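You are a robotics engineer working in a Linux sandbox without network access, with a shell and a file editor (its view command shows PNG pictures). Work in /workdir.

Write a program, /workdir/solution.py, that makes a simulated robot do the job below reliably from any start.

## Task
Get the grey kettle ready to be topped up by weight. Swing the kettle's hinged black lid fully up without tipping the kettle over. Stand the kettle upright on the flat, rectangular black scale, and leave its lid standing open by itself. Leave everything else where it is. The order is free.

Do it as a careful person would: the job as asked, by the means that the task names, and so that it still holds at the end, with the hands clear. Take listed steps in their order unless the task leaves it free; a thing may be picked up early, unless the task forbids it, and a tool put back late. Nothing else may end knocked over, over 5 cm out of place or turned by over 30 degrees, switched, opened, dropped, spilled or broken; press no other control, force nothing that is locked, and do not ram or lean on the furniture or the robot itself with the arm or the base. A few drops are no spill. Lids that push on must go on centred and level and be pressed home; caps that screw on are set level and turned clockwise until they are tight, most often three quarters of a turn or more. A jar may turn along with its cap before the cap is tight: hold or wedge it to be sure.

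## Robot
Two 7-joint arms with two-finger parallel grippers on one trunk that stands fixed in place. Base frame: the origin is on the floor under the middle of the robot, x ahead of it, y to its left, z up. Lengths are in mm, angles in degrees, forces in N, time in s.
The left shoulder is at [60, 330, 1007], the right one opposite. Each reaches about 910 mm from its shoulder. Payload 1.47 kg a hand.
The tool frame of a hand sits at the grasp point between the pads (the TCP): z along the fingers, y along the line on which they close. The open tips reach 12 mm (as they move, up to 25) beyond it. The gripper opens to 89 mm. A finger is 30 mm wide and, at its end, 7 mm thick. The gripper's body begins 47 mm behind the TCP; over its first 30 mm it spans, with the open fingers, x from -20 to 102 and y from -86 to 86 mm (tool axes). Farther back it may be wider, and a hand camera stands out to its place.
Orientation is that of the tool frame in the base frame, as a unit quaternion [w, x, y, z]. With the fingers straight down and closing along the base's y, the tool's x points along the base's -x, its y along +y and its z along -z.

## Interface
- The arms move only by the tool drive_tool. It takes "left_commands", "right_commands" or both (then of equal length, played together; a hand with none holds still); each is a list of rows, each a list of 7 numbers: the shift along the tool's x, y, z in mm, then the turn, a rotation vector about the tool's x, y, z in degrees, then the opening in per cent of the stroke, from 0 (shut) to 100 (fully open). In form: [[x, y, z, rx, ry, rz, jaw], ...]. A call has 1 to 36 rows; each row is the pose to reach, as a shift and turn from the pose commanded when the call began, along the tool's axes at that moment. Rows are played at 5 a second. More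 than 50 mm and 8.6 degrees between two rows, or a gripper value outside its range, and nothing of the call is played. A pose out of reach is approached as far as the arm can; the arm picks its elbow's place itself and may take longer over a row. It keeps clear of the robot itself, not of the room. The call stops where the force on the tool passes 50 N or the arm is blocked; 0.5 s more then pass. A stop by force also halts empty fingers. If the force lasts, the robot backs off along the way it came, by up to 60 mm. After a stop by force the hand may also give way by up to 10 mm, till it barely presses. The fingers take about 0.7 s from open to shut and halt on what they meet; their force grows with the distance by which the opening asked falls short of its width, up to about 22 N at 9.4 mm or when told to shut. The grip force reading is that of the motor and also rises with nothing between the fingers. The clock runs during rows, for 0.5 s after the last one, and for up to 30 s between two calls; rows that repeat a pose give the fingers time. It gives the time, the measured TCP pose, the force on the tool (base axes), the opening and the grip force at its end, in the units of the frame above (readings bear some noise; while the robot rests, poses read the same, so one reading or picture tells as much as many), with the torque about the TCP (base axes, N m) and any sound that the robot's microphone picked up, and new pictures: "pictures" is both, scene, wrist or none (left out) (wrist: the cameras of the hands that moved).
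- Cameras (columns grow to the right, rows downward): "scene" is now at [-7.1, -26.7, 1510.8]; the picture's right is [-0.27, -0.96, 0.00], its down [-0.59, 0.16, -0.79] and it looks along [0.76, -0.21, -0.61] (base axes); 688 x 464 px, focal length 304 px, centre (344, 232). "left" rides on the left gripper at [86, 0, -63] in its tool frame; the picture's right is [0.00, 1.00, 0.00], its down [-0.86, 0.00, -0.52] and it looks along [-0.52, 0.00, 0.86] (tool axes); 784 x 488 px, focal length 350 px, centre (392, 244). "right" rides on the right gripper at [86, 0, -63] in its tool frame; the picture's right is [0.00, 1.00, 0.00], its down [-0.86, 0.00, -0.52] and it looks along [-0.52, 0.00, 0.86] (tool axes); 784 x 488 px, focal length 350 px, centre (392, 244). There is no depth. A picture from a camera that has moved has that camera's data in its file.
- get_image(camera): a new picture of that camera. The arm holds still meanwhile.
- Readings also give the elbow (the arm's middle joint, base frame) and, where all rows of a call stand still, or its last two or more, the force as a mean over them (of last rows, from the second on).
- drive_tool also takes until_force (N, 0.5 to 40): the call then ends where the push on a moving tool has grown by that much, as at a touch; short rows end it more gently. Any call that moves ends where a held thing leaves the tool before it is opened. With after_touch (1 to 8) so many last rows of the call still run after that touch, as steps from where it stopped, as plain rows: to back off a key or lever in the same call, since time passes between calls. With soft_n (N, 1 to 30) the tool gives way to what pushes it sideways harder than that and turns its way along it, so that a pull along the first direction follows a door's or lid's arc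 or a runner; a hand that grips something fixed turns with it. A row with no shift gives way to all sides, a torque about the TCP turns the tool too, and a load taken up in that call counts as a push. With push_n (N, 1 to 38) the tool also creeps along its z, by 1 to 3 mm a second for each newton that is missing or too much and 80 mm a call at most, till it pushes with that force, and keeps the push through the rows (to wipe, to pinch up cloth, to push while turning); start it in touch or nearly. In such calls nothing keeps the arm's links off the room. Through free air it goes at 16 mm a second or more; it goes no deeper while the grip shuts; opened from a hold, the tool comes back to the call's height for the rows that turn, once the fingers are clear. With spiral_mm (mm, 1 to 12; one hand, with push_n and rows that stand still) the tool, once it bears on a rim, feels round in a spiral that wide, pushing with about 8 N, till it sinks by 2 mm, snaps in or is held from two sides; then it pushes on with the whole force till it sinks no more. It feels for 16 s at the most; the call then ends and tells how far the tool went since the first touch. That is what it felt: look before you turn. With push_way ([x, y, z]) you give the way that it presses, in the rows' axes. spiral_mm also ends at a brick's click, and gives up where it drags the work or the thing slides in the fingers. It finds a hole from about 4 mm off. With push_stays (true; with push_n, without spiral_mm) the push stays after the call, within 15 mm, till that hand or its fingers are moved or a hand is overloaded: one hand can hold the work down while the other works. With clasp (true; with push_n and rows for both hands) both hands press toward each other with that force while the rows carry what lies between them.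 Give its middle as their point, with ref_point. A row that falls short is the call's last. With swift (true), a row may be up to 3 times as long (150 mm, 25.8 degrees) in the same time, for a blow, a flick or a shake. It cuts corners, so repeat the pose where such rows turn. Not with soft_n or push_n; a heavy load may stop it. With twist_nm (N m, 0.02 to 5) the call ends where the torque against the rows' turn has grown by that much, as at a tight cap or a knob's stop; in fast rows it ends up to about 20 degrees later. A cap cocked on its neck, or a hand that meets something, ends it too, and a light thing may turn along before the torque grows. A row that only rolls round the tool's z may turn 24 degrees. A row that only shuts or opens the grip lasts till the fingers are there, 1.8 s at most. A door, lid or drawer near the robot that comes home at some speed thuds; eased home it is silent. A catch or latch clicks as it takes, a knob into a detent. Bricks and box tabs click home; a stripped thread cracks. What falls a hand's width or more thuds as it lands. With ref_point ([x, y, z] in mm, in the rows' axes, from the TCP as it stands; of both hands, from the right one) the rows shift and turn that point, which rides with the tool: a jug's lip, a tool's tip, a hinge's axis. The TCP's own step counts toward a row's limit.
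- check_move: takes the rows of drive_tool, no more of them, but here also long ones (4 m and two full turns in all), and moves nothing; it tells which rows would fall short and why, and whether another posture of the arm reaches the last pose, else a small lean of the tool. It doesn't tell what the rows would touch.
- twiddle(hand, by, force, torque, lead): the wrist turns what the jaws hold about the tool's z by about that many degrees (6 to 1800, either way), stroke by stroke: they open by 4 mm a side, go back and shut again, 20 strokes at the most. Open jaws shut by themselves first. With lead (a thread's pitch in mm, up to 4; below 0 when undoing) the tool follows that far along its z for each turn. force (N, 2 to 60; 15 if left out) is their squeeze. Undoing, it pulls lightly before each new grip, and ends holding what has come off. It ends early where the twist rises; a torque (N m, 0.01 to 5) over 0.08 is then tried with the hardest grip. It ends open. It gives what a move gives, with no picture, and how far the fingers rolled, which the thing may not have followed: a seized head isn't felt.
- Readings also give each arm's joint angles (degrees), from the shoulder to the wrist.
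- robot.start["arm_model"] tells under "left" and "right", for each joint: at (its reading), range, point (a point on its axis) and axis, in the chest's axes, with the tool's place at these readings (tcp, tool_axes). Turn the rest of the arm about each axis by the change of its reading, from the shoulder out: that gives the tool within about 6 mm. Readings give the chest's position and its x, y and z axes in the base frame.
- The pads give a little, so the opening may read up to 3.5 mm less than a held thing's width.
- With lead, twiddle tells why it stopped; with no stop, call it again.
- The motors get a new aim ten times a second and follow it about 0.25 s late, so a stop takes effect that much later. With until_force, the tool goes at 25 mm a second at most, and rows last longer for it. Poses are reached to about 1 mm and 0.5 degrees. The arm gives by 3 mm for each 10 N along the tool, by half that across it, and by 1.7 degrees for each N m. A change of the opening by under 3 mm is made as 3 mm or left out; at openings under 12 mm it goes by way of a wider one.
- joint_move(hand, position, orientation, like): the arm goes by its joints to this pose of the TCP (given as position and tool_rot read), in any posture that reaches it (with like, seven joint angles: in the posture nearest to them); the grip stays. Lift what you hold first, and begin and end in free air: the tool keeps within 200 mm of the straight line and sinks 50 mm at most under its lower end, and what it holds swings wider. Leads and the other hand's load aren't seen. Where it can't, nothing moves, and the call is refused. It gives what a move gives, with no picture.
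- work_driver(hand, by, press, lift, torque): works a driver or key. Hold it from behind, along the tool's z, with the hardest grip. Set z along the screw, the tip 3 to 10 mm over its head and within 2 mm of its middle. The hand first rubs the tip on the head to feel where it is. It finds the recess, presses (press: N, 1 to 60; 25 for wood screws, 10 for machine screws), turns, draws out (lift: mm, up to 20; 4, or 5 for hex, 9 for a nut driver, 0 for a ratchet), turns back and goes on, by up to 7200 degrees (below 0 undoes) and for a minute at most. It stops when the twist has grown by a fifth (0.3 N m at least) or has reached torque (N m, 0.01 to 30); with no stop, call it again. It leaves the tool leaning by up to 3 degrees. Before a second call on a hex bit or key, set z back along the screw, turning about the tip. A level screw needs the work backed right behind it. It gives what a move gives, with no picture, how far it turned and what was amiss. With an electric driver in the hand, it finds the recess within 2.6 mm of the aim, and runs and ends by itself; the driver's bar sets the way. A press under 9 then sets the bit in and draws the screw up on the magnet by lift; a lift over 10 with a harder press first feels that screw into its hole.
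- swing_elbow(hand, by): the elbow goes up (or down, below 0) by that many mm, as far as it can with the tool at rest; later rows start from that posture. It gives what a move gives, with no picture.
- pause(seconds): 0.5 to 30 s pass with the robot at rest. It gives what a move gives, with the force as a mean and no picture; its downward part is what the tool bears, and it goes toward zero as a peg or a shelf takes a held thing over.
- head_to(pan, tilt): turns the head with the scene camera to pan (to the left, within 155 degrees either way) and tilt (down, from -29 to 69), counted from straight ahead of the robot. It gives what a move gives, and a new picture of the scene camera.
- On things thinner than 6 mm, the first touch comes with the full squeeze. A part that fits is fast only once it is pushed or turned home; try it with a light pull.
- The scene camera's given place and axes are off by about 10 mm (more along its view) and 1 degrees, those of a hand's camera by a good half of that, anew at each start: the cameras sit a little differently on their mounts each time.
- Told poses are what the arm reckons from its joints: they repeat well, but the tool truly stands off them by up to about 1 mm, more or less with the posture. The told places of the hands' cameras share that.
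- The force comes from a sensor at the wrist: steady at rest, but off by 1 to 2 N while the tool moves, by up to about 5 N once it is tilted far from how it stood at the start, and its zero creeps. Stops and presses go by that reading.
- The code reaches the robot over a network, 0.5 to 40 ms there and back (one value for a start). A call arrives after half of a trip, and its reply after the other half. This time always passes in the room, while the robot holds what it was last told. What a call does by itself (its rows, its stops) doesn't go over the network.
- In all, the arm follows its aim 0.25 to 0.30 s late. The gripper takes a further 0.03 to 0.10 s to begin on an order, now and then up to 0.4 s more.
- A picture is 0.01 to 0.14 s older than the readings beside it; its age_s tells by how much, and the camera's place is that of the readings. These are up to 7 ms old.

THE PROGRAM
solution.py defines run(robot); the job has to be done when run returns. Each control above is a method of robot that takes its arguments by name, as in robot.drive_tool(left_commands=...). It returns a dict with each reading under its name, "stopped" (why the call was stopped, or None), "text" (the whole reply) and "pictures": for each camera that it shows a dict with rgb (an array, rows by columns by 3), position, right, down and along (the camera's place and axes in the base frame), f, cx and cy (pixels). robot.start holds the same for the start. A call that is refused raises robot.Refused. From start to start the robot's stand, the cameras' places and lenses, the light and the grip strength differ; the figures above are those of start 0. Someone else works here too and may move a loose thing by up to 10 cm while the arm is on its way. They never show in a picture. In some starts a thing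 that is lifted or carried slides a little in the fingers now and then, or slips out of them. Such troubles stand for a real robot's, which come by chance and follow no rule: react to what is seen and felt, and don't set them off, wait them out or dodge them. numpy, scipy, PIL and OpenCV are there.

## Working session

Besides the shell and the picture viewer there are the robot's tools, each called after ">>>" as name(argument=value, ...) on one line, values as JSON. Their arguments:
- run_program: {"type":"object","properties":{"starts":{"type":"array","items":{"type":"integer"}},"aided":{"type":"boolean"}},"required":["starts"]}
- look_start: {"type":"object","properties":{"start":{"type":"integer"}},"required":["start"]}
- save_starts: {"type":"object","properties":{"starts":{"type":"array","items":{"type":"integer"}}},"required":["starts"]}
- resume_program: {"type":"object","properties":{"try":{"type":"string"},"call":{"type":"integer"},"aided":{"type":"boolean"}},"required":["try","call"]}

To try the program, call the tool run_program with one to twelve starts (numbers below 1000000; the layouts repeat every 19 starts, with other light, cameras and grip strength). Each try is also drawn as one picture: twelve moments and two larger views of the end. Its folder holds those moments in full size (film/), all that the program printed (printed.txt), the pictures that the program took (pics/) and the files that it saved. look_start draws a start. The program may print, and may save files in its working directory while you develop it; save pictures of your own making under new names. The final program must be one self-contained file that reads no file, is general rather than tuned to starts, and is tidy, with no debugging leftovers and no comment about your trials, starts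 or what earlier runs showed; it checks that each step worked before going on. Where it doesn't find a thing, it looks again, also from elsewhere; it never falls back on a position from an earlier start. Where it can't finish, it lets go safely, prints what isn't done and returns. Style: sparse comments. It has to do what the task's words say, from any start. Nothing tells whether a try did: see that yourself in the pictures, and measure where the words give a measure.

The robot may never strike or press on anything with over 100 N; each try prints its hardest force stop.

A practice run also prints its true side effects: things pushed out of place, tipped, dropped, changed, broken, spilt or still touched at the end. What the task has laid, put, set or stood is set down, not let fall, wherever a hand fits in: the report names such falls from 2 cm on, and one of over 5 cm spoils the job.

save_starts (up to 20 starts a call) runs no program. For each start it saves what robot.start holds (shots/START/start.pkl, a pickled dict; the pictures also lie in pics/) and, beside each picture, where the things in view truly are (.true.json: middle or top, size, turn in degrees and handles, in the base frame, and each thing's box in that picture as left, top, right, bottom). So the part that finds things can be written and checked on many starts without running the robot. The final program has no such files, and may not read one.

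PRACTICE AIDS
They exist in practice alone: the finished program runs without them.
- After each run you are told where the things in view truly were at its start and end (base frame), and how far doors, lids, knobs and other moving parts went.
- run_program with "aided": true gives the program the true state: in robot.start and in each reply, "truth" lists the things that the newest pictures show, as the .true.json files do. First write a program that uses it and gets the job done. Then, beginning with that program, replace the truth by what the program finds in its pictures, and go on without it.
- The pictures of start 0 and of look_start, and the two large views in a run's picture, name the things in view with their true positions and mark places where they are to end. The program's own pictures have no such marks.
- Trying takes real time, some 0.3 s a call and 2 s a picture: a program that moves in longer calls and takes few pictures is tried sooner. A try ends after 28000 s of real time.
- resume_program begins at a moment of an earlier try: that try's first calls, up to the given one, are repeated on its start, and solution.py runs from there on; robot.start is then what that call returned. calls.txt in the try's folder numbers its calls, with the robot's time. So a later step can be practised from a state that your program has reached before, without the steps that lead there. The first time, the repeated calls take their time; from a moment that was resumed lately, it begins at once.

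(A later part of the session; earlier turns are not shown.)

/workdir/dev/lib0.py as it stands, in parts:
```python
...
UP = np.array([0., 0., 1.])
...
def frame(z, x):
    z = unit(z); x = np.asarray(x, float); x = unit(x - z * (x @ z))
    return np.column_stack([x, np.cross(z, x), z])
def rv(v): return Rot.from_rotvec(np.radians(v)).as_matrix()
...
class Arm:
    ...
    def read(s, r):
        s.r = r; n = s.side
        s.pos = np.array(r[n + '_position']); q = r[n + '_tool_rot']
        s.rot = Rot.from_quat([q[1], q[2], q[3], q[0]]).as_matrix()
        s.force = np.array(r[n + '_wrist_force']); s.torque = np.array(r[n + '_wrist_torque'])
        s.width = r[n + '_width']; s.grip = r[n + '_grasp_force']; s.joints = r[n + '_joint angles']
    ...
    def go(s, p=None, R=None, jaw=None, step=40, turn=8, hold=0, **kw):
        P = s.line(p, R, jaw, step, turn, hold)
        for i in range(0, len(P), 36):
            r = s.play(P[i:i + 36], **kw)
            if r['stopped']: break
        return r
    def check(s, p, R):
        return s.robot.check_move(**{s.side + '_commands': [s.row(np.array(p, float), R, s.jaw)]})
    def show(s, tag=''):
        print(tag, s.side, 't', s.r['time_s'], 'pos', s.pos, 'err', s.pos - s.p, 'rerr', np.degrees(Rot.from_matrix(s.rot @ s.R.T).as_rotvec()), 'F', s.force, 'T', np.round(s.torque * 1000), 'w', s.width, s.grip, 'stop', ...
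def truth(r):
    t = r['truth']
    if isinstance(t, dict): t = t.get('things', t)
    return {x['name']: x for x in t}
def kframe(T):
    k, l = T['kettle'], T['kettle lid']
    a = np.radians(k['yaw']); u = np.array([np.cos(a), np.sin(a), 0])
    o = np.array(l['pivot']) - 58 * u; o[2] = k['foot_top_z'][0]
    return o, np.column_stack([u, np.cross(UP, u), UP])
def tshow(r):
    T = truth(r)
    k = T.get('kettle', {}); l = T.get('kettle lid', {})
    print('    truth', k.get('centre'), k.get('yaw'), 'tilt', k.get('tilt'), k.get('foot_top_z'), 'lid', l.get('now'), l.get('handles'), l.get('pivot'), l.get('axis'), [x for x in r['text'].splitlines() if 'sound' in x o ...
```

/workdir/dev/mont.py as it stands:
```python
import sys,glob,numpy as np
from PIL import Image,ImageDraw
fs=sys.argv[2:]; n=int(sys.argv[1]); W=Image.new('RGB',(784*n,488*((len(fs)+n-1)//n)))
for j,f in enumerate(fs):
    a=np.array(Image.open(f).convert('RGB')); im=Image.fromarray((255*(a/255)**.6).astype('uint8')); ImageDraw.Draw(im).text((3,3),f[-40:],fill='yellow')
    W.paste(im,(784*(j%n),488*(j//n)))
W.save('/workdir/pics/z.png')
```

View /workdir/pics/z.png

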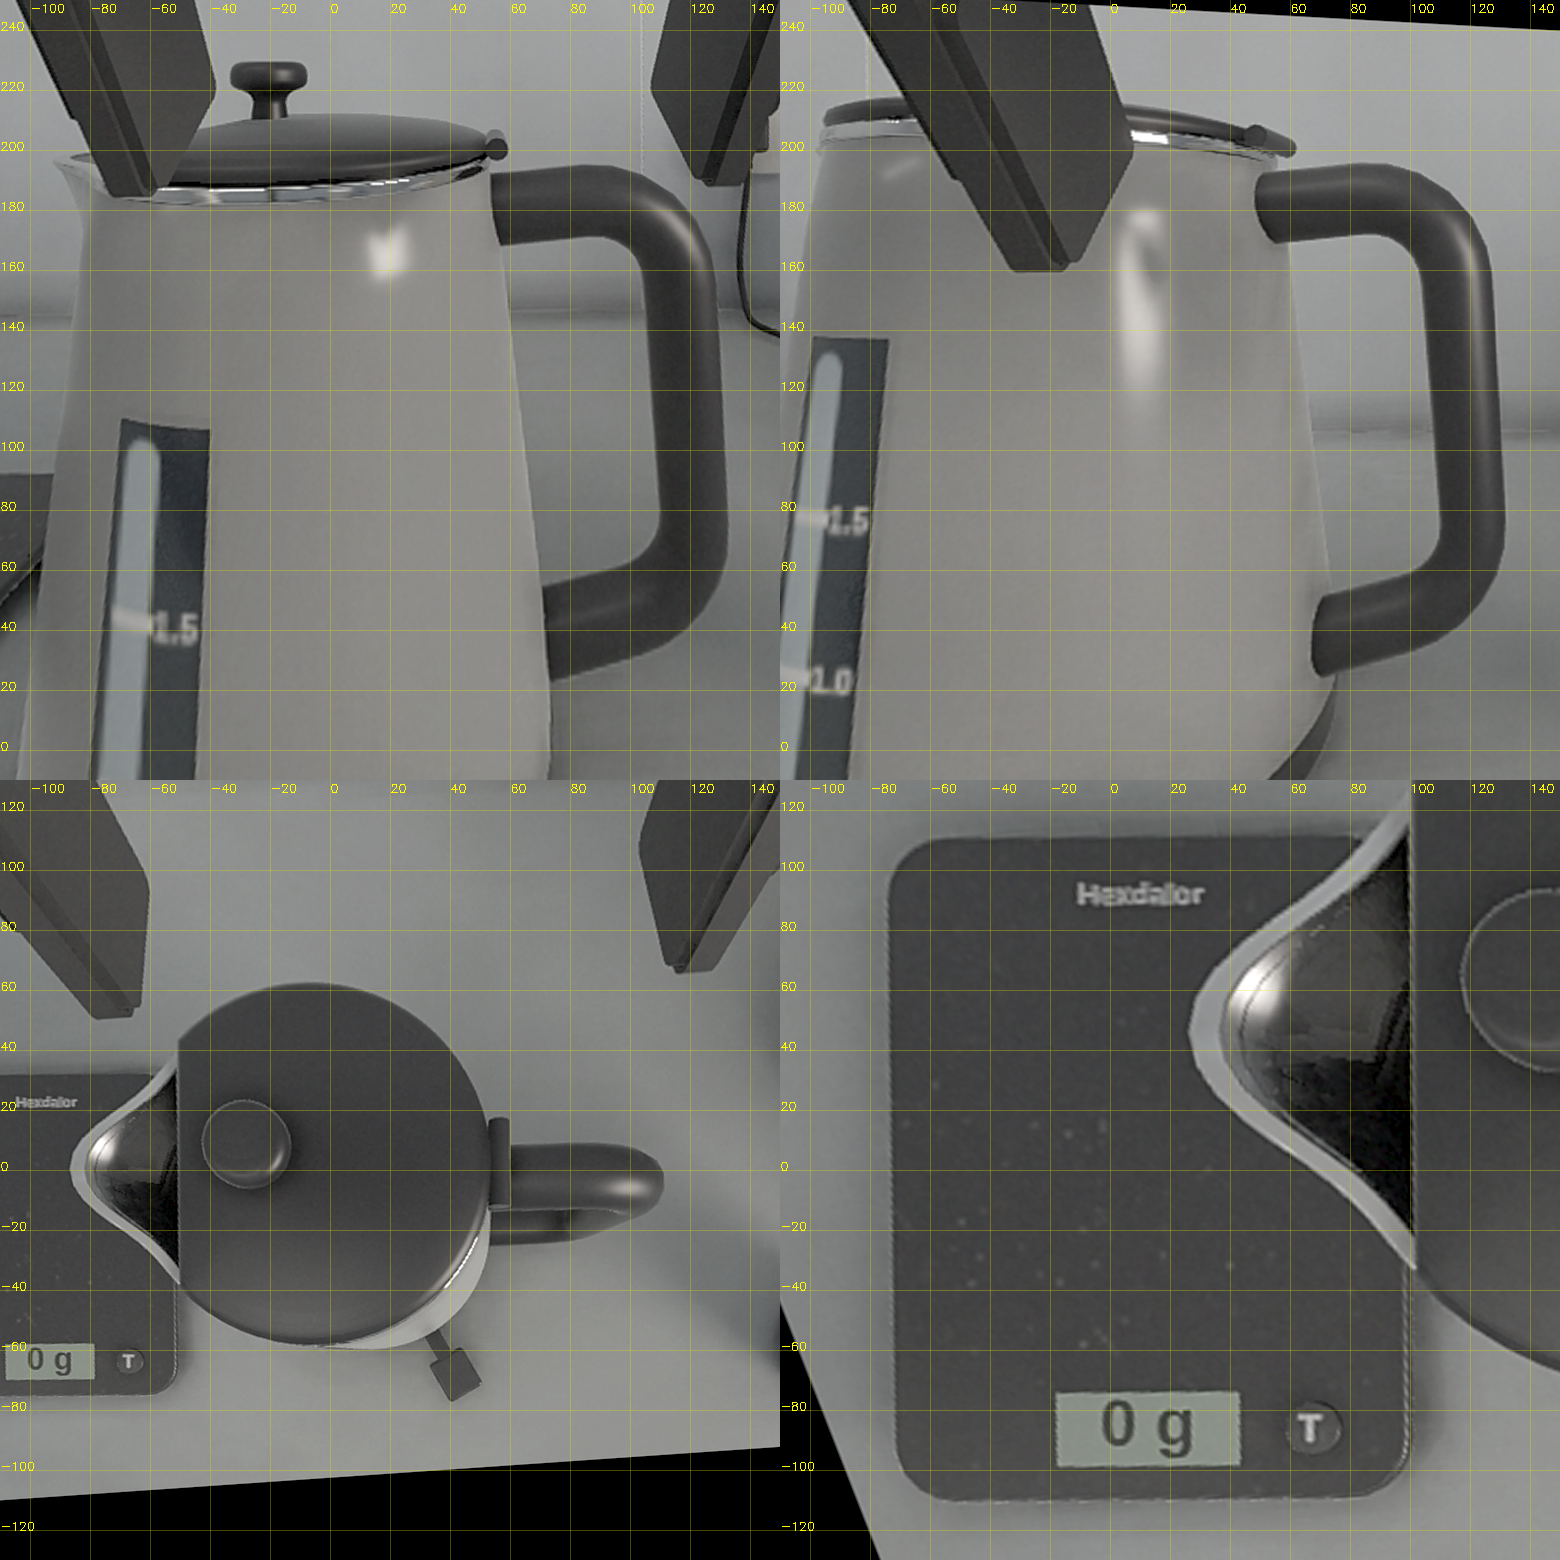

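```bash
cd /workdir; sed -i "s/ - 58 \* u;/ - 62 * u;/" dev/lib0.py; cat > dev/e4.py <<'E'
def run(robot):
    T = truth(robot.start)
    L, A = Arm(robot, 'left'), Arm(robot, 'right')
    o, K = kframe(T)
    L.go([350, 300, 1200])
    A.go([450, -220, 1150], K @ frame([0, 0, -1], [-1, 0, 0]), jaw=55)
    for th, c in ((90, [92, 0, 182]), (90, [119, 0, 165]), (45, [114, 0, 175]), (30, [123, 0, 130]), (10, [123, 0, 140]), (15,[104,0,182])):
        r = robot.get_image(camera='scene'); o, K = kframe(truth(r))
        t = np.radians(th); z = np.array([-np.cos(t), 0, -np.sin(t)])
        R = K @ frame(z, [-np.sin(t), 0, np.cos(t)])
        g = o + K @ (np.array(c) - 6 * z)
        print('grasp', th, c)
        A.go(g - R[:, 2] * 70, R, jaw=55); A.go(g, hold=1, step=20); A.show('at')
        A.go(jaw=0, hold=3); A.show('shut')
        for h in (10, 25, 45):
            A.go(g + UP * h, step=8, hold=3); A.show(h); tshow(robot.get_image(camera='scene'))
        robot.pause(seconds=4); tshow(robot.get_image(camera='scene'))
        A.go(g, step=8, hold=2); A.show('down')
        A.go(jaw=55, hold=3)
        A.go(g - R[:, 2] * 70)
E
cat dev/lib0.py dev/e4.py > solution.py
```

```text
(no output)
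```

>>> run_program(starts=[1], aided=true)

```text
start 1: the program ran to its end; ended at 122 s after 92 calls; force stops 0; side effects: none; picture: runs/005_start1/film.png
truly, at the start (base frame, mm): kettle lid middle [576.0, -69.0, 972.0], turned to -0.0 degrees (shut 0.0, open 82.0); kettle middle [574.0, -97.0, 871.0], turned -94.0 degrees; kitchen scale pan top [609.0, 153.0, 791.0], turned -94.0 degrees; kitchen scale tare button middle [502.0, 105.0, 792.0], slid to -0.0 (shut 0.0, open 2.0)
truly, at the end (base frame, mm): kettle lid middle [572.0, -84.0, 972.0], turned to -0.0 degrees (shut 0.0, open 82.0); kettle middle [571.0, -112.0, 871.0], turned -90.0 degrees; kitchen scale pan top [609.0, 153.0, 791.0], turned -94.0 degrees; mug middle [462.0, -398.0, 820.0], turned -129.0 degrees; kettle switch middle [475.0, -136.0, 795.0], turned to 0.0 degrees (shut 0.0, open 14.0); kettle base middle [694.0, -468.0, 784.0], turned -114.0 degrees; kettle base plug middle [893.0, -378.0, 943.0], turned -94.0 degrees; kettle base cord middle [852.0, -399.0, 812.0]; mug middle [470.0, -569.0, 820.0], turned -154.0 degrees; top cutlery unit drawer middle [547.0, -468.0, 654.0], slid to 0.0 (shut 0.0, open 437.0); kitchen scale tare button middle [502.0, 105.0, 792.0], slid to -0.0 (shut 0.0, open 2.0)
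truly, parts that move: kettle lid turns from 0 (shut) to 82 (open) degrees: -0 at the start, -0 to -0 on the way, -0 at the end; kitchen scale tare button slides from 0 (shut) to 2 (open) mm: -0 at the start, -0 to -0 on the way, -0 at the end; kettle switch turns from 0 (shut) to 14 (open) degrees: -0 at the start, -0 to -0 on the way, 0 at the end; top cutlery unit drawer slides from 0 (shut) to 437 (open) mm: 0 at the start, 0 to 0 on the way, 0 at the end; second cutlery unit drawer slides from 0 (shut) to 437 (open) mm: 0 at the start, 0 to 0 on the way, 0 at the end
8 22.1 stop None 
    truth [571.0, -112.0, 876.0] -90.0 tilt 3 [772.0, 979.0] lid -0.0 [[570.0, -62.0, 998.0]] [571.0, -137.0, 978.0] [1.0, 0.01, 0.0] []
25 right t 91.2 pos [ 571.2 -207.9  938.5] err [ 0.2 -1.  -0.5] rerr [ 0.  -0.1  0. ] F [ 0.2  0.6 -5.9] T [-200.   20.   60.] w 22.8 21.6 stop None 
    truth [571.0, -116.0, 883.0] -90.0 tilt 7 [772.0, 995.0] lid -0.0 [[570.0, -56.0, 1001.0]] [571.0, -133.0, 987.0] [1.0, 0.01, 0.0] []
45 right t 93.0 pos [ 571.1 -207.3  958.6] err [ 0.1 -0.4 -0.4] rerr [-0.1 -0.1  0.1] F [-0.2  0.5 -6.6] T [-310.   10.    0.] w 22.8 22.0 stop None 
    truth [571.0, -123.0, 893.0] -90.0 tilt 14 [772.0, 1015.0] lid -0.0 [[570.0, -50.0, 1003.0]] [571.0, -127.0, 999.0] [1.0, 0.01, 0.0] []
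    truth [571.0, -123.0, 893.0] -90.0 tilt 14 [772.0, 1015.0] lid -0.0 [[570.0, -50.0, 1003.0]] [571.0, -128.0, 999.0] [1.0, 0.01, 0.0] []
down right t 99.7 pos [ 571.4 -208.2  915.8] err [ 0.4 -1.3  1.8] rerr [ 0.8  0.1 -0.1] F [-0.6 -0.8  2.2] T [160.  40. 150.] w 22.8 22.2 stop None 
grasp 15 [104, 0, 182]
at right t 105.7 pos [ 570.8 -189.2  956.4] err [-0.2 -0.4 -0.2] rerr [-0.1 -0.1 -0.2] F [ 0.2  0.5 -0.5] T [50. 10. 30.] w 49.1 0.0 stop None 
shut right t 107.4 pos [ 571.  -189.3  956.4] err [ 0.  -0.5 -0.2] rerr [-0.1 -0.1 -0.2] F [ 0.7  0.3 -0.2] T [ 40. -40. 180.] w 24.1 22.0 stop None 
10 right t 108.9 pos [ 571.1 -189.3  967.2] err [ 0.1 -0.5  0.6] rerr [-0.4 -0.  -0.1] F [ 0.   0.8 -6.2] T [-150.   60.   80.] w 24.1 21.4 stop None 
    truth [571.0, -116.0, 878.0] -90.0 tilt 4 [773.0, 983.0] lid -0.0 [[571.0, -64.0, 999.0]] [571.0, -140.0, 980.0] [1.0, 0.0, 0.0] []
25 right t 110.5 pos [ 570.9 -189.7  981.7] err [-0.1 -0.9  0.1] rerr [-0.3  0.  -0.1] F [ 0.   0.1 -5.7] T [-200.   30.   30.] w 24.1 22.1 stop None 
    truth [571.0, -126.0, 887.0] -90.0 tilt 10 [772.0, 1002.0] lid -0.0 [[572.0, -61.0, 1002.0]] [571.0, -138.0, 992.0] [1.0, 0.0, 0.0] []
45 right t 112.2 pos [ 571.1 -189.8 1001.6] err [ 0.1 -1.   0. ] rerr [-0.3  0.1 -0.1] F [-0.1  0.9 -7.4] T [-200.   40.   20.] w 24.1 21.9 stop None 
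    truth [571.0, -142.0, 901.0] -90.0 tilt 20 [772.0, 1031.0] lid -0.0 [[572.0, -58.0, 1003.0]] [571.0, -136.0, 1006.0] [1.0, 0.0, 0.0] []
    truth [571.0, -142.0, 901.0] -90.0 tilt 20 [772.0, 1031.0] lid -0.0 [[572.0, -58.0, 1003.0]] [571.0, -136.0, 1006.0] [1.0, 0.0, 0.0] []
down right t 118.9 pos [ 570.9 -190.5  957. ] err [-0.1 -1.7  0.4] rerr [ 0.2 -0.2 -0.1] F [-0.1 -1.9 -2.2] T [ -30. -110.    0.] w 24.1 22.5 stop None
```

```bash
cd /workdir; cut -c1-150 runs/005_start1/printed.txt
```

```text
grasp 90 [92, 0, 182]
at right t 7.4 pos [ 569.4 -157.   960.4] err [-0.5 -0.1 -0.6] rerr [-0.2 -0.1  0.1] F [0.1 0.3 0.3] T [-40.  20.  10.] w 48.8 0.1 stop None 
shut right t 9.1 pos [ 569.4 -157.2  960.5] err [-0.5 -0.3 -0.5] rerr [-0.2 -0.1  0. ] F [-1.7 -0.8  0.4] T [110. -90.  50.] w 23.7 21.6 stop None 
10 right t 10.7 pos [ 569.7 -158.   971. ] err [-0.2 -1.1  0. ] rerr [-0.2  0.   0. ] F [-0.2 -0.5 -5.9] T [-230.   10.   20.] w 23.7 22.0 stop None 
    truth [574.0, -103.0, 877.0] -94.0 tilt 4 [773.0, 982.0] lid -0.0 [[577.0, -51.0, 999.0]] [572.0, -127.0, 980.0] [1.0, -0.07, 0.0] []
25 right t 12.2 pos [ 569.9 -157.5  986. ] err [-0.  -0.6  0. ] rerr [-0.1  0.1  0. ] F [ 0.1  0.2 -7. ] T [-230.   10.   10.] w 23.7 21.9 stop None 
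    truth [573.0, -111.0, 887.0] -94.0 tilt 10 [772.0, 1002.0] lid -0.0 [[578.0, -47.0, 1002.0]] [572.0, -124.0, 991.0] [1.0, -0.07, 0.0] []
45 right t 14.0 pos [ 569.9 -157.6 1006.5] err [-0.  -0.7  0.5] rerr [-0.2  0.   0. ] F [ 0.1 -0.6 -6. ] T [-270.   40.    0.] w 23.7 21.4 stop None 
    truth [572.0, -128.0, 901.0] -94.0 tilt 20 [771.0, 1031.0] lid -0.0 [[578.0, -44.0, 1003.0]] [573.0, -121.0, 1006.0] [1.0, -0.07, 0.0] []
    truth [572.0, -128.0, 901.0] -94.0 tilt 20 [771.0, 1031.0] lid -0.0 [[578.0, -44.0, 1003.0]] [572.0, -121.0, 1006.0] [1.0, -0.07, 0.0] []
down right t 20.7 pos [ 569.5 -157.8  962.5] err [-0.4 -0.9  1.5] rerr [ 0.2 -0.1 -0.2] F [ 0.8 -2.  -2.5] T [200.  20. -60.] w 23.7 21.8 stop None 
grasp 90 [119, 0, 165]
at right t 26.5 pos [ 567.8 -186.2  943.7] err [-0.2 -0.3 -0.3] rerr [-0.1 -0.1 -0.1] F [ 0.  -0.1  0.3] T [10.  0. 10.] w 48.4 0.1 stop None 
shut right t 28.2 pos [ 567.7 -186.3  943.8] err [-0.3 -0.4 -0.2] rerr [-0.2  0.  -0.1] F [0.7 0.3 0.2] T [ -50. -160.  -70.] w 23.7 22.4 stop None 
10 right t 29.7 pos [ 568.2 -186.2  954.3] err [ 0.2 -0.3  0.3] rerr [-0.2  0.   0. ] F [-0.3  0.6 -5.2] T [-120.   20.   50.] w 23.7 22.3 stop None 
    truth [574.0, -103.0, 877.0] -94.0 tilt 3 [773.0, 980.0] lid -0.0 [[578.0, -52.0, 998.0]] [572.0, -127.0, 979.0] [1.0, -0.07, 0.0] []
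25 right t 31.3 pos [ 567.8 -187.   969.6] err [-0.2 -1.1  0.6] rerr [-0.   0.  -0.1] F [ 0.2 -0.2 -4.9] T [-120.   40.   20.] w 23.7 21.7 stop None 
    truth [573.0, -110.0, 885.0] -94.0 tilt 8 [772.0, 997.0] lid -0.0 [[578.0, -48.0, 1002.0]] [572.0, -125.0, 989.0] [1.0, -0.07, 0.0] []
45 right t 33.0 pos [ 567.7 -187.   989.4] err [-0.3 -1.1  0.4] rerr [-0.   0.  -0.1] F [ 0.  -0.1 -4.9] T [-140.   40.   40.] w 23.7 22.1 stop None 
    truth [573.0, -120.0, 895.0] -94.0 tilt 15 [772.0, 1019.0] lid -0.0 [[578.0, -45.0, 1004.0]] [572.0, -122.0, 1001.0] [1.0, -0.07, 0.0] []
    truth [573.0, -120.0, 895.0] -94.0 tilt 15 [772.0, 1019.0] lid -0.0 [[578.0, -45.0, 1004.0]] [572.0, -122.0, 1001.0] [1.0, -0.07, 0.0] []
down right t 39.7 pos [ 567.6 -186.3  944.5] err [-0.4 -0.4  0.5] rerr [ 0.3 -0.  -0.1] F [-0.2 -0.8 -3.2] T [ 0. 10. 10.] w 23.7 21.7 stop None 
grasp 45 [114, 0, 175]
at right t 45.5 pos [ 568.  -185.5  951.9] err [-0.1 -0.4 -0.3] rerr [-0.4 -0.1 -0.1] F [-0.3  0.5 -0.2] T [-50. -10. -20.] w 49.1 0.1 stop None 
shut right t 48.0 pos [ 567.6 -185.3  951.8] err [-0.5 -0.2 -0.4] rerr [-0.3 -0.1 -0.1] F [-0.4  0.3 -1.5] T [-110.   60.  -40.] w 23.7 21.5 stop None
10 right t 50.3 pos [ 567.7 -186.4  962.5] err [-0.4 -1.3  0.3] rerr [-0.1 -0.  -0.1] F [-0.5 -1.6 -4.2] T [-200.   20.   10.] w 23.7 21.9 stop None 
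    truth [574.0, -105.0, 878.0] -94.0 tilt 4 [773.0, 983.0] lid -0.0 [[578.0, -53.0, 999.0]] [572.0, -129.0, 980.0] [1.0, -0.07, 0.0] []
25 right t 51.8 pos [ 568. -185.  977.] err [-0.1  0.1 -0.2] rerr [-0.1  0.1 -0. ] F [-0.5  0.8 -6.6] T [-210.   40.   10.] w 23.7 22.1 stop None 
    truth [573.0, -113.0, 887.0] -94.0 tilt 9 [772.0, 1001.0] lid -0.0 [[578.0, -49.0, 1002.0]] [572.0, -126.0, 991.0] [1.0, -0.07, 0.0] []
45 right t 53.6 pos [ 567.6 -185.6  997.1] err [-0.5 -0.5 -0.1] rerr [ 0.1 -0.  -0.1] F [-0.2  0.2 -6.2] T [-130.   10.    0.] w 23.7 21.8 stop None 
    truth [572.0, -128.0, 899.0] -94.0 tilt 19 [772.0, 1027.0] lid -0.0 [[578.0, -47.0, 1003.0]] [572.0, -125.0, 1005.0] [1.0, -0.07, 0.0] []
    truth [572.0, -128.0, 899.0] -94.0 tilt 19 [772.0, 1027.0] lid -0.0 [[578.0, -47.0, 1003.0]] [572.0, -125.0, 1005.0] [1.0, -0.07, 0.0] []
down right t 60.3 pos [ 568.  -186.1  953.3] err [-0.1 -1.   1.1] rerr [ 0.4 -0.1  0.1] F [-0.9 -1.3 -2.1] T [  60. -110.   50.] w 23.7 22.0 stop None
grasp 30 [123, 0, 130]
at right t 67.0 pos [ 567.  -197.3  905.8] err [-0.4 -0.3 -0.2] rerr [-0.1 -0.1 -0. ] F [0.  0.4 0. ] T [-30.   0.   0.] w 48.4 0.0 stop None 
shut right t 68.7 pos [ 567.5 -197.7  905.9] err [ 0.1 -0.7 -0.1] rerr [-0.1 -0.1 -0.1] F [0.  0.1 0. ] T [-10.  50.  80.] w 22.8 21.8 stop None 
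10 right t 70.2 pos [ 568.  -198.1  917.8] err [ 0.6 -1.1  1.8] rerr [-0.1 -0.3 -0. ] F [0.7 0.  2.4] T [-10. -40.  20.] w 23.1 21.8 stop None 
    truth [573.0, -105.0, 871.0] -93.0 tilt 0 [773.0, 969.0] lid -0.0 [[575.0, -61.0, 995.0]] [571.0, -135.0, 972.0] [1.0, -0.05, 0.0] []
25 right t 71.8 pos [ 567.9 -197.6  931.4] err [ 0.5 -0.6  0.4] rerr [-0.1 -0.3  0.1] F [0.4 0.3 2.1] T [ 80. -20. 140.] w 23.7 21.8 stop None 
    truth [572.0, -109.0, 871.0] -92.0 tilt 0 [773.0, 969.0] lid -0.0 [[573.0, -64.0, 995.0]] [570.0, -139.0, 972.0] [1.0, -0.04, 0.0] []
45 right t 73.6 pos [ 567.3 -197.6  950.3] err [-0.1 -0.6 -0.7] rerr [-0.3 -0.1 -0. ] F [-0.3  0.5 -5.2] T [-120.    0.  -20.] w 23.7 22.4 stop None 
    truth [570.0, -116.0, 881.0] -93.0 tilt 6 [772.0, 990.0] lid -0.0 [[574.0, -59.0, 1000.0]] [571.0, -136.0, 985.0] [1.0, -0.05, -0.01] []
    truth [570.0, -116.0, 881.0] -93.0 tilt 6 [772.0, 990.0] lid -0.0 [[574.0, -59.0, 1000.0]] [571.0, -136.0, 985.0] [1.0, -0.05, -0.01] []
down right t 80.2 pos [ 570.7 -199.2  918.9] err [ 3.3 -2.2 12.9] rerr [ 0.4 -0.8 -0.1] F [-1.  -2.5 19.3] T [  0. 180.  40.] w 23.1 21.7 stop None 
grasp 10 [123, 0, 140]
at right t 86.4 pos [ 571.  -207.8  914.3] err [ 0.  -0.9  0.3] rerr [-0.  -0.2  0.1] F [ 0.   0.6 -0.2] T [ 10. -10. -10.] w 48.8 0.0 stop None 
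shut right t 88.2 pos [ 571.  -207.7  914.3] err [ 0.  -0.8  0.3] rerr [ 0.  -0.1  0. ] F [ 0.6  0.6 -0.4] T [120.  10.  90.] w 22.8 21.8 stop None 
10 right t 89.7 pos [ 571.  -207.7  923.8] err [ 0.  -0.8 -0.2] rerr [-0.1 -0.2  0. ] F [ 0.   1.3 -6.9] T [-310.   10.   10.] w 22.8 22.1 stop None 
    truth [571.0, -112.0, 876.0] -90.0 tilt 3 [772.0, 979.0] lid -0.0 [[570.0, -62.0, 998.0]] [571.0, -137.0, 978.0] [1.0, 0.01, 0.0] []
25 right t 91.2 pos [ 571.2 -207.9  938.5] err [ 0.2 -1.  -0.5] rerr [ 0.  -0.1  0. ] F [ 0.2  0.6 -5.9] T [-200.   20.   60.] w 22.8 21.6 stop None 
    truth [571.0, -116.0, 883.0] -90.0 tilt 7 [772.0, 995.0] lid -0.0 [[570.0, -56.0, 1001.0]] [571.0, -133.0, 987.0] [1.0, 0.01, 0.0] []
45 right t 93.0 pos [ 571.1 -207.3  958.6] err [ 0.1 -0.4 -0.4] rerr [-0.1 -0.1  0.1] F [-0.2  0.5 -6.6] T [-310.   10.    0.] w 22.8 22.0 stop None 
    truth [571.0, -123.0, 893.0] -90.0 tilt 14 [772.0, 1015.0] lid -0.0 [[570.0, -50.0, 1003.0]] [571.0, -127.0, 999.0] [1.0, 0.01, 0.0] []
    truth [571.0, -123.0, 893.0] -90.0 tilt 14 [772.0, 1015.0] lid -0.0 [[570.0, -50.0, 1003.0]] [571.0, -128.0, 999.0] [1.0, 0.01, 0.0] []
down right t 99.7 pos [ 571.4 -208.2  915.8] err [ 0.4 -1.3  1.8] rerr [ 0.8  0.1 -0.1] F [-0.6 -0.8  2.2] T [160.  40. 150.] w 22.8 22.2 stop None 
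grasp 15 [104, 0, 182]
at right t 105.7 pos [ 570.8 -189.2  956.4] err [-0.2 -0.4 -0.2] rerr [-0.1 -0.1 -0.2] F [ 0.2  0.5 -0.5] T [50. 10. 30.] w 49.1 0.0 stop None 
shut right t 107.4 pos [ 571.  -189.3  956.4] err [ 0.  -0.5 -0.2] rerr [-0.1 -0.1 -0.2] F [ 0.7  0.3 -0.2] T [ 40. -40. 180.] w 24.1 22.0 stop None 
10 right t 108.9 pos [ 571.1 -189.3  967.2] err [ 0.1 -0.5  0.6] rerr [-0.4 -0.  -0.1] F [ 0.   0.8 -6.2] T [-150.   60.   80.] w 24.1 21.4 stop None 
    truth [571.0, -116.0, 878.0] -90.0 tilt 4 [773.0, 983.0] lid -0.0 [[571.0, -64.0, 999.0]] [571.0, -140.0, 980.0] [1.0, 0.0, 0.0] []
25 right t 110.5 pos [ 570.9 -189.7  981.7] err [-0.1 -0.9  0.1] rerr [-0.3  0.  -0.1] F [ 0.   0.1 -5.7] T [-200.   30.   30.] w 24.1 22.1 stop None 
    truth [571.0, -126.0, 887.0] -90.0 tilt 10 [772.0, 1002.0] lid -0.0 [[572.0, -61.0, 1002.0]] [571.0, -138.0, 992.0] [1.0, 0.0, 0.0] []
45 right t 112.2 pos [ 571.1 -189.8 1001.6] err [ 0.1 -1.   0. ] rerr [-0.3  0.1 -0.1] F [-0.1  0.9 -7.4] T [-200.   40.   20.] w 24.1 21.9 stop None 
    truth [571.0, -142.0, 901.0] -90.0 tilt 20 [772.0, 1031.0] lid -0.0 [[572.0, -58.0, 1003.0]] [571.0, -136.0, 1006.0] [1.0, 0.0, 0.0] []
    truth [571.0, -142.0, 901.0] -90.0 tilt 20 [772.0, 1031.0] lid -0.0 [[572.0, -58.0, 1003.0]] [571.0, -136.0, 1006.0] [1.0, 0.0, 0.0] []
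down right t 118.9 pos [ 570.9 -190.5  957. ] err [-0.1 -1.7  0.4] rerr [ 0.2 -0.2 -0.1] F [-0.1 -1.9 -2.2] T [ -30. -110.    0.] w 24.1 22.5 stop Non
```

```bash
cd /workdir; cat > dev/e5.py <<'E'
def mean(A):
    r = A.robot.pause(seconds=.5); A.read(r); return A.force.copy()
def run(robot):
    T = truth(robot.start)
    L, A = Arm(robot, 'left'), Arm(robot, 'right')
    o, K = kframe(T)
    az, pit = np.radians(35), np.radians(12)
    z = np.array([np.cos(az) * np.cos(pit), np.sin(az) * np.cos(pit), -np.sin(pit)])
    RL = K @ frame(z, [np.sin(az), -np.cos(az), 0])
    g = o + K @ (np.array([-66, 0, 208]) - 15 * z)
    print(L.check(g, RL)['text'])
    L.go([400, 250, 1150]); L.go(g - RL[:, 2] * 100 + UP * 60, RL, jaw=0); L.go(g + UP * 20, hold=1); L.show('hover')
    o, K = kframe(truth(robot.get_image(camera='scene')))
    g = o + K @ (np.array([-66, 0, 208]) - 15 * z)
    L.go(g + UP * 15); f0 = mean(L)
    L.go(g - UP * 15, step=3, until_force=4); L.show('touch'); print((L.pos - o) @ K)
    for i in range(4):
        f = mean(L) - f0; print(f, (L.pos - o) @ K, (L.p - o) @ K)
        if f[2] > 20: break
        L.go(L.p - UP * (23 - f[2]) / 6.5, step=2, hold=1)
    tshow(robot.get_image(camera='left'))
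    lean = rv([0, 8, 0])
    R0 = K @ lean @ frame([0, 0, -1], [-1, 0, 0])
    A.go([450, -220, 1150], R0, jaw=55)
    g = o + K @ [-14, 0, 224] - R0[:, 2] * 14
    A.go(g - R0[:, 2] * 50, R0); A.go(g, hold=2, step=15); A.show('at')
    robot.get_image(camera='left')
    A.go(jaw=0, hold=3); A.show('shut'); fa = mean(A)
    piv = o + K @ [62, 0, 199]
    for a in [1, 2, 3, 4, 5, 6, 7, 8, 10, 12, 15, 20, 30, 40, 50, 60, 70, 76, 79, 82, 84]:
        Q = rv(K[:, 1] * a)
        r = A.go(piv + Q @ (g - piv), Q @ R0, hold=3); L.read(r); t = truth(r)
        print(a, 'R', (A.force - fa) @ K, 'L', (L.force - f0) @ K, 'T', A.torque @ K * 1000, r['stopped'], [x for x in r['text'].splitlines() if 'sound' in x or 'lick' in x], end='')
        if a in (2, 4, 6, 8, 12, 30, 70, 84): r = robot.get_image(camera='left'); t = truth(r); print(t['kettle']['centre'], t['kettle']['tilt'], t.get('kettle lid', {}).get('now'))
        else: print()
    A.go(jaw=55, hold=3); A.show('open')
    A.go(A.p - A.R[:, 2] * 60, hold=1)
    L.go(L.p + UP * 20, step=5); L.go(L.p - RL[:, 2] * 120 + UP * 40)
    tshow(robot.get_image(camera='left'))
E
cat dev/lib0.py dev/e5.py > solution.py
```

```text
(no output)
```

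>>> run_program(starts=[1,3], aided=true)

```text
start 1: the program ran to its end; ended at 63 s after 57 calls; force stops 0; side effects: none; picture: runs/006_start1/film.png
truly, at the start (base frame, mm): kettle lid middle [576.0, -69.0, 972.0], turned to -0.0 degrees (shut 0.0, open 82.0); kettle middle [574.0, -97.0, 871.0], turned -94.0 degrees; kitchen scale pan top [609.0, 153.0, 791.0], turned -94.0 degrees; kitchen scale tare button middle [502.0, 105.0, 792.0], slid to -0.0 (shut 0.0, open 2.0)
truly, at the end (base frame, mm): kettle lid middle [574.0, -119.0, 1029.0], turned to 81.9 degrees (shut 0.0, open 82.0); kettle middle [575.0, -98.0, 871.0], turned -93.0 degrees; kitchen scale pan top [609.0, 153.0, 791.0], turned -94.0 degrees; kettle switch middle [477.0, -116.0, 795.0], turned to 0.0 degrees (shut 0.0, open 14.0); kitchen scale middle [591.0, 154.0, 782.0], turned -94.0 degrees; mug middle [462.0, -398.0, 820.0], turned -129.0 degrees; kettle base plug middle [893.0, -378.0, 943.0], turned -94.0 degrees; kettle base middle [694.0, -468.0, 784.0], turned -114.0 degrees; kettle base cord middle [852.0, -399.0, 812.0]; mug middle [470.0, -569.0, 820.0], turned -154.0 degrees
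truly, parts that move: kettle lid turns from 0 (shut) to 82 (open) degrees: -0 at the start, -0 to 82 on the way, 81.9 at the end; kitchen scale tare button slides from 0 (shut) to 2 (open) mm: -0 at the start, -0 to -0 on the way, -0 at the end; kettle switch turns from 0 (shut) to 14 (open) degrees: -0 at the start, -0 to -0 on the way, 0 at the end
.1] [-78.   -8.6 206.1]
[-1.5  1.8 11.5] [-78.3  -8.6 212.1] [-78.   -8.6 203.9]
    truth [574.0, -97.0, 871.0] -94.0 tilt 0 [773.0, 969.0] lid -0.0 [[577.0, -53.0, 995.0]] [572.0, -127.0, 972.0] [1.0, -0.07, 0.0] []
at right t 25.5 pos [ 577.7  -53.4 1011.1] err [ 0.5 -0.3  0.2] rerr [-0.1 -0.1  0.1] F [0.1 0.  0. ] T [ 0. 30. 10.] w 48.8 0.2 stop None 
shut right t 27.2 pos [ 576.8  -53.3 1010.8] err [-0.4 -0.2 -0.1] rerr [-0.1 -0.1  0.1] F [-0.9  0.1 -0.2] T [ -40. -120.  -80.] w 23.7 22.0 stop None 
1 R [ 0.7 -0.9 -2.8] L [-1.8 -1.8 14.6] T [121.8 -21.6 -50. ] None []
2 R [-1.6 -1.5 -4.8] L [-1.5 -1.2 14.5] T [-76.3 -55.5  60. ] None [][574.0, -97.0, 871.0] 0 0.1
3 R [-2.  -0.8 -6.9] L [-1.6 -1.3 14.5] T [-30.6   7.9  30. ] None []
4 R [ 1.3 -3.7 -0.9] L [-0.8 -1.  14.4] T [  5.6 -79.8  30. ] None [][574.0, -97.0, 871.0] 0 4.9
5 R [ 0.7 -3.7 -1.7] L [-0.6 -0.7 14.3] T [-79.1 -15.6  30. ] None []
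6 R [ 1.5 -4.2 -1.5] L [-1.  -0.8 14.2] T [-35.7 -62.6 180. ] None [][574.0, -97.0, 871.0] 0 6.6
7 R [ 0.8 -4.1 -1.3] L [-0.7 -0.4 14.5] T [-25.  -71.9  60. ] None []
8 R [ 0.9 -4.  -1.4] L [-0.8 -0.8 14.3] T [ -6.5 -50.6  40. ] None [][574.0, -97.0, 871.0] 0 8.8
10 R [ 1.4 -3.5 -1.7] L [-0.7 -0.6 14.4] T [-95.6 -66.8  70. ] None []
12 R [ 1.4 -3.3 -1.2] L [-0.5 -0.4 14.1] T [-94.2 -86.8  70. ] None [][574.0, -97.0, 871.0] 0 12.5
15 R [ 1.7 -3.5 -1.5] L [-0.5 -0.6 14.2] T [ -42.9 -103.2   60. ] None []
20 R [ 2.3 -0.8 -2.3] L [-0.6 -1.1 14.2] T [133.2 -40.8 -10. ] None []
30 R [ 2.2  1.5 -3.1] L [-0.6 -0.6 14.5] T [-113.4  -98.2  140. ] None [][575.0, -98.0, 871.0] 0 29.8
40 R [ 1.5  1.9 -4.2] L [-0.3 -0.8 14.4] T [ 26.2 -88.4 100. ] None []
50 R [ 0.4  2.4 -3.8] L [ 0.2 -0.7 14.6] T [142.4 -30.1  40. ] None []
60 R [-0.3 -0.9 -2. ] L [ 0.5 -0.3 14. ] T [ 44.1 -57.1 -70. ] None []
70 R [-0.5  2.6 -1.8] L [ 0.8 -0.3 14.1] T [169.6  11.9  20. ] None [][574.0, -98.0, 871.0] 0 69.1
76 R [0.3 3.1 1.5] L [ 0.9 -0.  14. ] T [141.1 -10.2  70. ] None []
79 R [0.2 3.7 1.5] L [ 1.1  0.2 14.1] T [  5.8  60.6 170. ] None []
82 R [-0.1  3.1 -0.1] L [ 1.  -0.2 14.2] T [  73.5   95.4 -130. ] None []
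84 R [-2.8  4.3  0.8] L [ 1.2  0.1 14.4] T [15.1 71.2 10. ] None [][574.0, -98.0, 871.0] 0 82.0
open right t 58.9 pos [ 569.9 -158.6 1049.8] err [ 0.1 -0.8  0.1] rerr [ 0.2 -0.2 -0.1] F [ 0.   0.5 -0.5] T [ 70. -10.   0.] w 48.8 0.0 stop None 
    truth [575.0, -98.0, 871.0] -93.0 tilt 0 [773.0, 969.0] lid 81.9 [[572.0, -140.0, 1049.0]] [573.0, -128.0, 972.0] [1.0, -0.06, 0.0] []

start 3: the program ran to its end; ended at 65 s after 57 calls; force stops 0; side effects: none; picture: runs/006_start3/film.png
truly, at the start (base frame, mm): kettle lid middle [588.0, -126.0, 972.0], turned to -0.0 degrees (shut 0.0, open 82.0); kettle middle [585.0, -154.0, 871.0], turned -96.0 degrees; kitchen scale pan top [629.0, 94.0, 791.0], turned -96.0 degrees; kitchen scale tare button middle [520.0, 50.0, 792.0], slid to -0.0 (shut 0.0, open 2.0)
truly, at the end (base frame, mm): kettle lid middle [583.0, -177.0, 1029.0], turned to 81.9 degrees (shut 0.0, open 82.0); kettle middle [585.0, -155.0, 871.0], turned -96.0 degrees; kitchen scale pan top [629.0, 94.0, 791.0], turned -96.0 degrees; kitchen scale tare button middle [520.0, 50.0, 792.0], slid to -0.0 (shut 0.0, open 2.0); kettle switch middle [487.0, -170.0, 795.0], turned to 0.0 degrees (shut 0.0, open 14.0); kitchen scale middle [611.0, 96.0, 782.0], turned -96.0 degrees; mug middle [463.0, -452.0, 820.0], turned -131.0 degrees; kettle base plug middle [894.0, -447.0, 943.0], turned -96.0 degrees; kettle base middle [692.0, -529.0, 784.0], turned -116.0 degrees; kettle base cord middle [853.0, -466.0, 812.0]; mug middle [465.0, -623.0, 820.0], turned -156.0 degrees
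truly, parts that move: kettle lid turns from 0 (shut) to 82 (open) degrees: -0 at the start, -0 to 82 on the way, 81.9 at the end; kitchen scale tare button slides from 0 (shut) to 2 (open) mm: -0 at the start, -0 to -0 on the way, -0 at the end; kettle switch turns from 0 (shut) to 14 (open) degrees: -0 at the start, -0 to -0 on the way, 0 at the end

[-1.1  1.8 11.1] [-78.   -8.  211.6] [-77.9  -7.9 203.2]
    truth [585.0, -154.0, 871.0] -96.0 tilt 0 [773.0, 969.0] lid -0.0 [[589.0, -110.0, 995.0]] [582.0, -184.0, 972.0] [0.99, -0.11, 0.0] []
at right t 26.4 pos [ 589.3 -110.6 1011. ] err [-0.4 -0.2  0.1] rerr [ 0.  -0.   0.2] F [ 0.4 -0.2 -0.4] T [50. 50. 10.] w 48.8 0.1 stop None 
shut right t 28.2 pos [ 589.6 -110.8 1011.4] err [-0.1 -0.4  0.5] rerr [ 0.2 -0.   0.2] F [ 0.4  0.1 -0.2] T [ 90. -70. -70.] w 23.8 28.3 stop None 
1 R [ 0.6  0.7 -1. ] L [-1.5 -1.1 13.7] T [-190.    -9.9   50. ] None []
2 R [-1.2  3.2 -5. ] L [-1.8 -1.5 13.7] T [142.9  75.4 -40. ] None [][585.0, -154.0, 871.0] 0 0.1
3 R [-1.4  2.2 -5.4] L [-1.2 -0.8 13.6] T [-31.9  16.8   0. ] None []
4 R [-1.5  3.5 -9.1] L [-0.8 -0.9 13.6] T [225.6  53.9 -90. ] None [][584.0, -155.0, 871.0] 0 0.1
5 R [-2.3  2.8 -9.5] L [-0.5 -0.7 13.6] T [-36.1  56.5 -30. ] None []
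6 R [ 3.  -3.5 -1.2] L [-0.2 -0.3 13.4] T [-14.7 -51.8  30. ] None [][584.0, -155.0, 871.0] 0 6.1
7 R [ 3.3 -2.9 -1. ] L [-0.4 -0.5 13.5] T [ 95.8 -50.3  20. ] None []
8 R [ 3.4 -2.5 -1.8] L [-0.3 -0.5 13.4] T [138.2  24.6 -10. ] None [][584.0, -155.0, 871.0] 0 7.9
10 R [ 3.2 -2.1 -1.2] L [-0.3 -0.3 13.4] T [124.6 -37.2  70. ] None []
12 R [ 2.8  0.1 -2.1] L [-1.1 -1.1 13.7] T [ 94.7 -40.3   0. ] None [][584.0, -155.0, 871.0] 0 11.8
15 R [ 2.9 -2.3 -1.7] L [-0.8 -0.7 13.6] T [  71.2 -103.1   60. ] None []
20 R [ 3.  -1.8 -2.8] L [-0.7 -0.6 13.6] T [ 28.3 -77.5  90. ] None []
30 R [ 2.7 -1.5 -3. ] L [-0.5 -0.2 13.5] T [127.7 -67.   90. ] None [][584.0, -155.0, 871.0] 0 29.3
40 R [ 2.2 -2.  -2.6] L [ 0.5  0.2 13.5] T [ 79.  -82.2  40. ] None []
50 R [ 1.3 -1.5 -3.2] L [ 0.9  0.7 13.3] T [227.2 -56.6 110. ] None []
60 R [ 1.   0.3 -3.4] L [ 1.8  1.2 13.2] T [163.3 -23.1 110. ] None []
70 R [ 0.9 -0.9 -3.3] L [ 1.9  1.5 13. ] T [217.2 -57.6 230. ] None [][584.0, -155.0, 871.0] 0 68.3
76 R [ 0.2  0.6 -1.6] L [ 2.3  1.8 13. ] T [205.2 -38.8 170. ] None []
79 R [ 0.6 -0.2 -0.7] L [ 2.7  1.8 12.9] T [  80.6   -1.6 -280. ] None []
82 R [ 0.8 -1.4  1.3] L [ 3.   2.1 12.7] T [ 110.4    1.6 -180. ] None []
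84 R [-1.2  2.4  2. ] L [ 2.8  2.3 12.8] T [183.2 -21.  -50. ] None [][585.0, -155.0, 871.0] 0 82.0
open right t 61.1 pos [ 578.5 -215.3 1050.4] err [-0.3 -0.6  0.7] rerr [ 0.2 -0.2  0. ] F [ 0.3 -0.7 -0.1] T [  0. -10.  60.] w 48.5 0.0 stop None 
    truth [585.0, -155.0, 871.0] -96.0 tilt 0 [773.0, 969.0] lid 81.9 [[581.0, -198.0, 1049.0]] [582.0, -185.0, 972.0] [1.0, -0.1, 0.0] []
```

```bash
cd /workdir; head -9 runs/006_start1/printed.txt | cut -c1-170; head -9 runs/006_start3/printed.txt | cut -c1-170; f=($(ls runs/006_start3/pics/*_left.png)); python3 dev/mont.py 2 ${f[2]} ${f[8]} ${f[10]} runs/006_start3/film/06*
```

```text
every row is in reach
hover left t 5.5 pos [ 573.3   13.5 1003.6] err [-0.1  0.2 -0.5] rerr [0. 0. 0.] F [-1.1  1.2 -1. ] T [-160. -110.   40.] w 0.0 17.9 stop None 
  !! stopped in row 7 (left hand): the force on the tool changed by as much as was asked; the commanded pose now lies on the row's line, as far along as the tool got []
touch left t 9.2 pos [573.2  13.3 985.3] err [0. 0. 0.] rerr [0. 0. 0.] F [-1.   1.  -0.3] T [-150. -100.   30.] w 0.0 17.6 stop stopped in row 7 (left hand): the force o
[-78.   -8.6 212.3]
[ 0.   0.  -0.2] [-78.3  -8.4 212.3] [-78.   -8.6 212.3]
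[-0.7  1.   6. ] [-78.2  -8.5 212.2] [-78.   -8.6 208.7]
[-1.1  1.3  8.7] [-78.3  -8.6 212.1] [-78.   -8.6 206.1]
[-1.5  1.8 11.5] [-78.3  -8.6 212.1] [-78.   -8.6 203.9]
every row is in reach
hover left t 7.3 pos [ 588.7  -43.8 1004.9] err [0.4 0.1 0.8] rerr [-0.1 -0.   0.1] F [-0.4 -1.3  1.1] T [200.  50. 160.] w 0.0 22.4 stop None 
  !! stopped in row 8 (left hand): the force on the tool changed by as much as was asked; the commanded pose now lies on the row's line, as far along as the tool got []
touch left t 11.2 pos [588.8 -44.  984.8] err [0. 0. 0.] rerr [0. 0. 0.] F [-0.1 -1.8  1.5] T [180.  40. 140.] w 0.0 22.9 stop stopped in row 8 (left hand): the force on 
[-77.9  -7.9 211.8]
[ 0.1 -0.2  0.2] [-78.   -7.8 211.8] [-77.9  -7.9 211.8]
[-0.6  0.6  4.3] [-78.   -7.9 211.8] [-77.9  -7.9 208.3]
[-0.8  1.4  8.4] [-78.   -8.  211.7] [-77.9  -7.9 205.4]
[-1.1  1.8 11.1] [-78.   -8.  211.6] [-77.9  -7.9 203.2]
```

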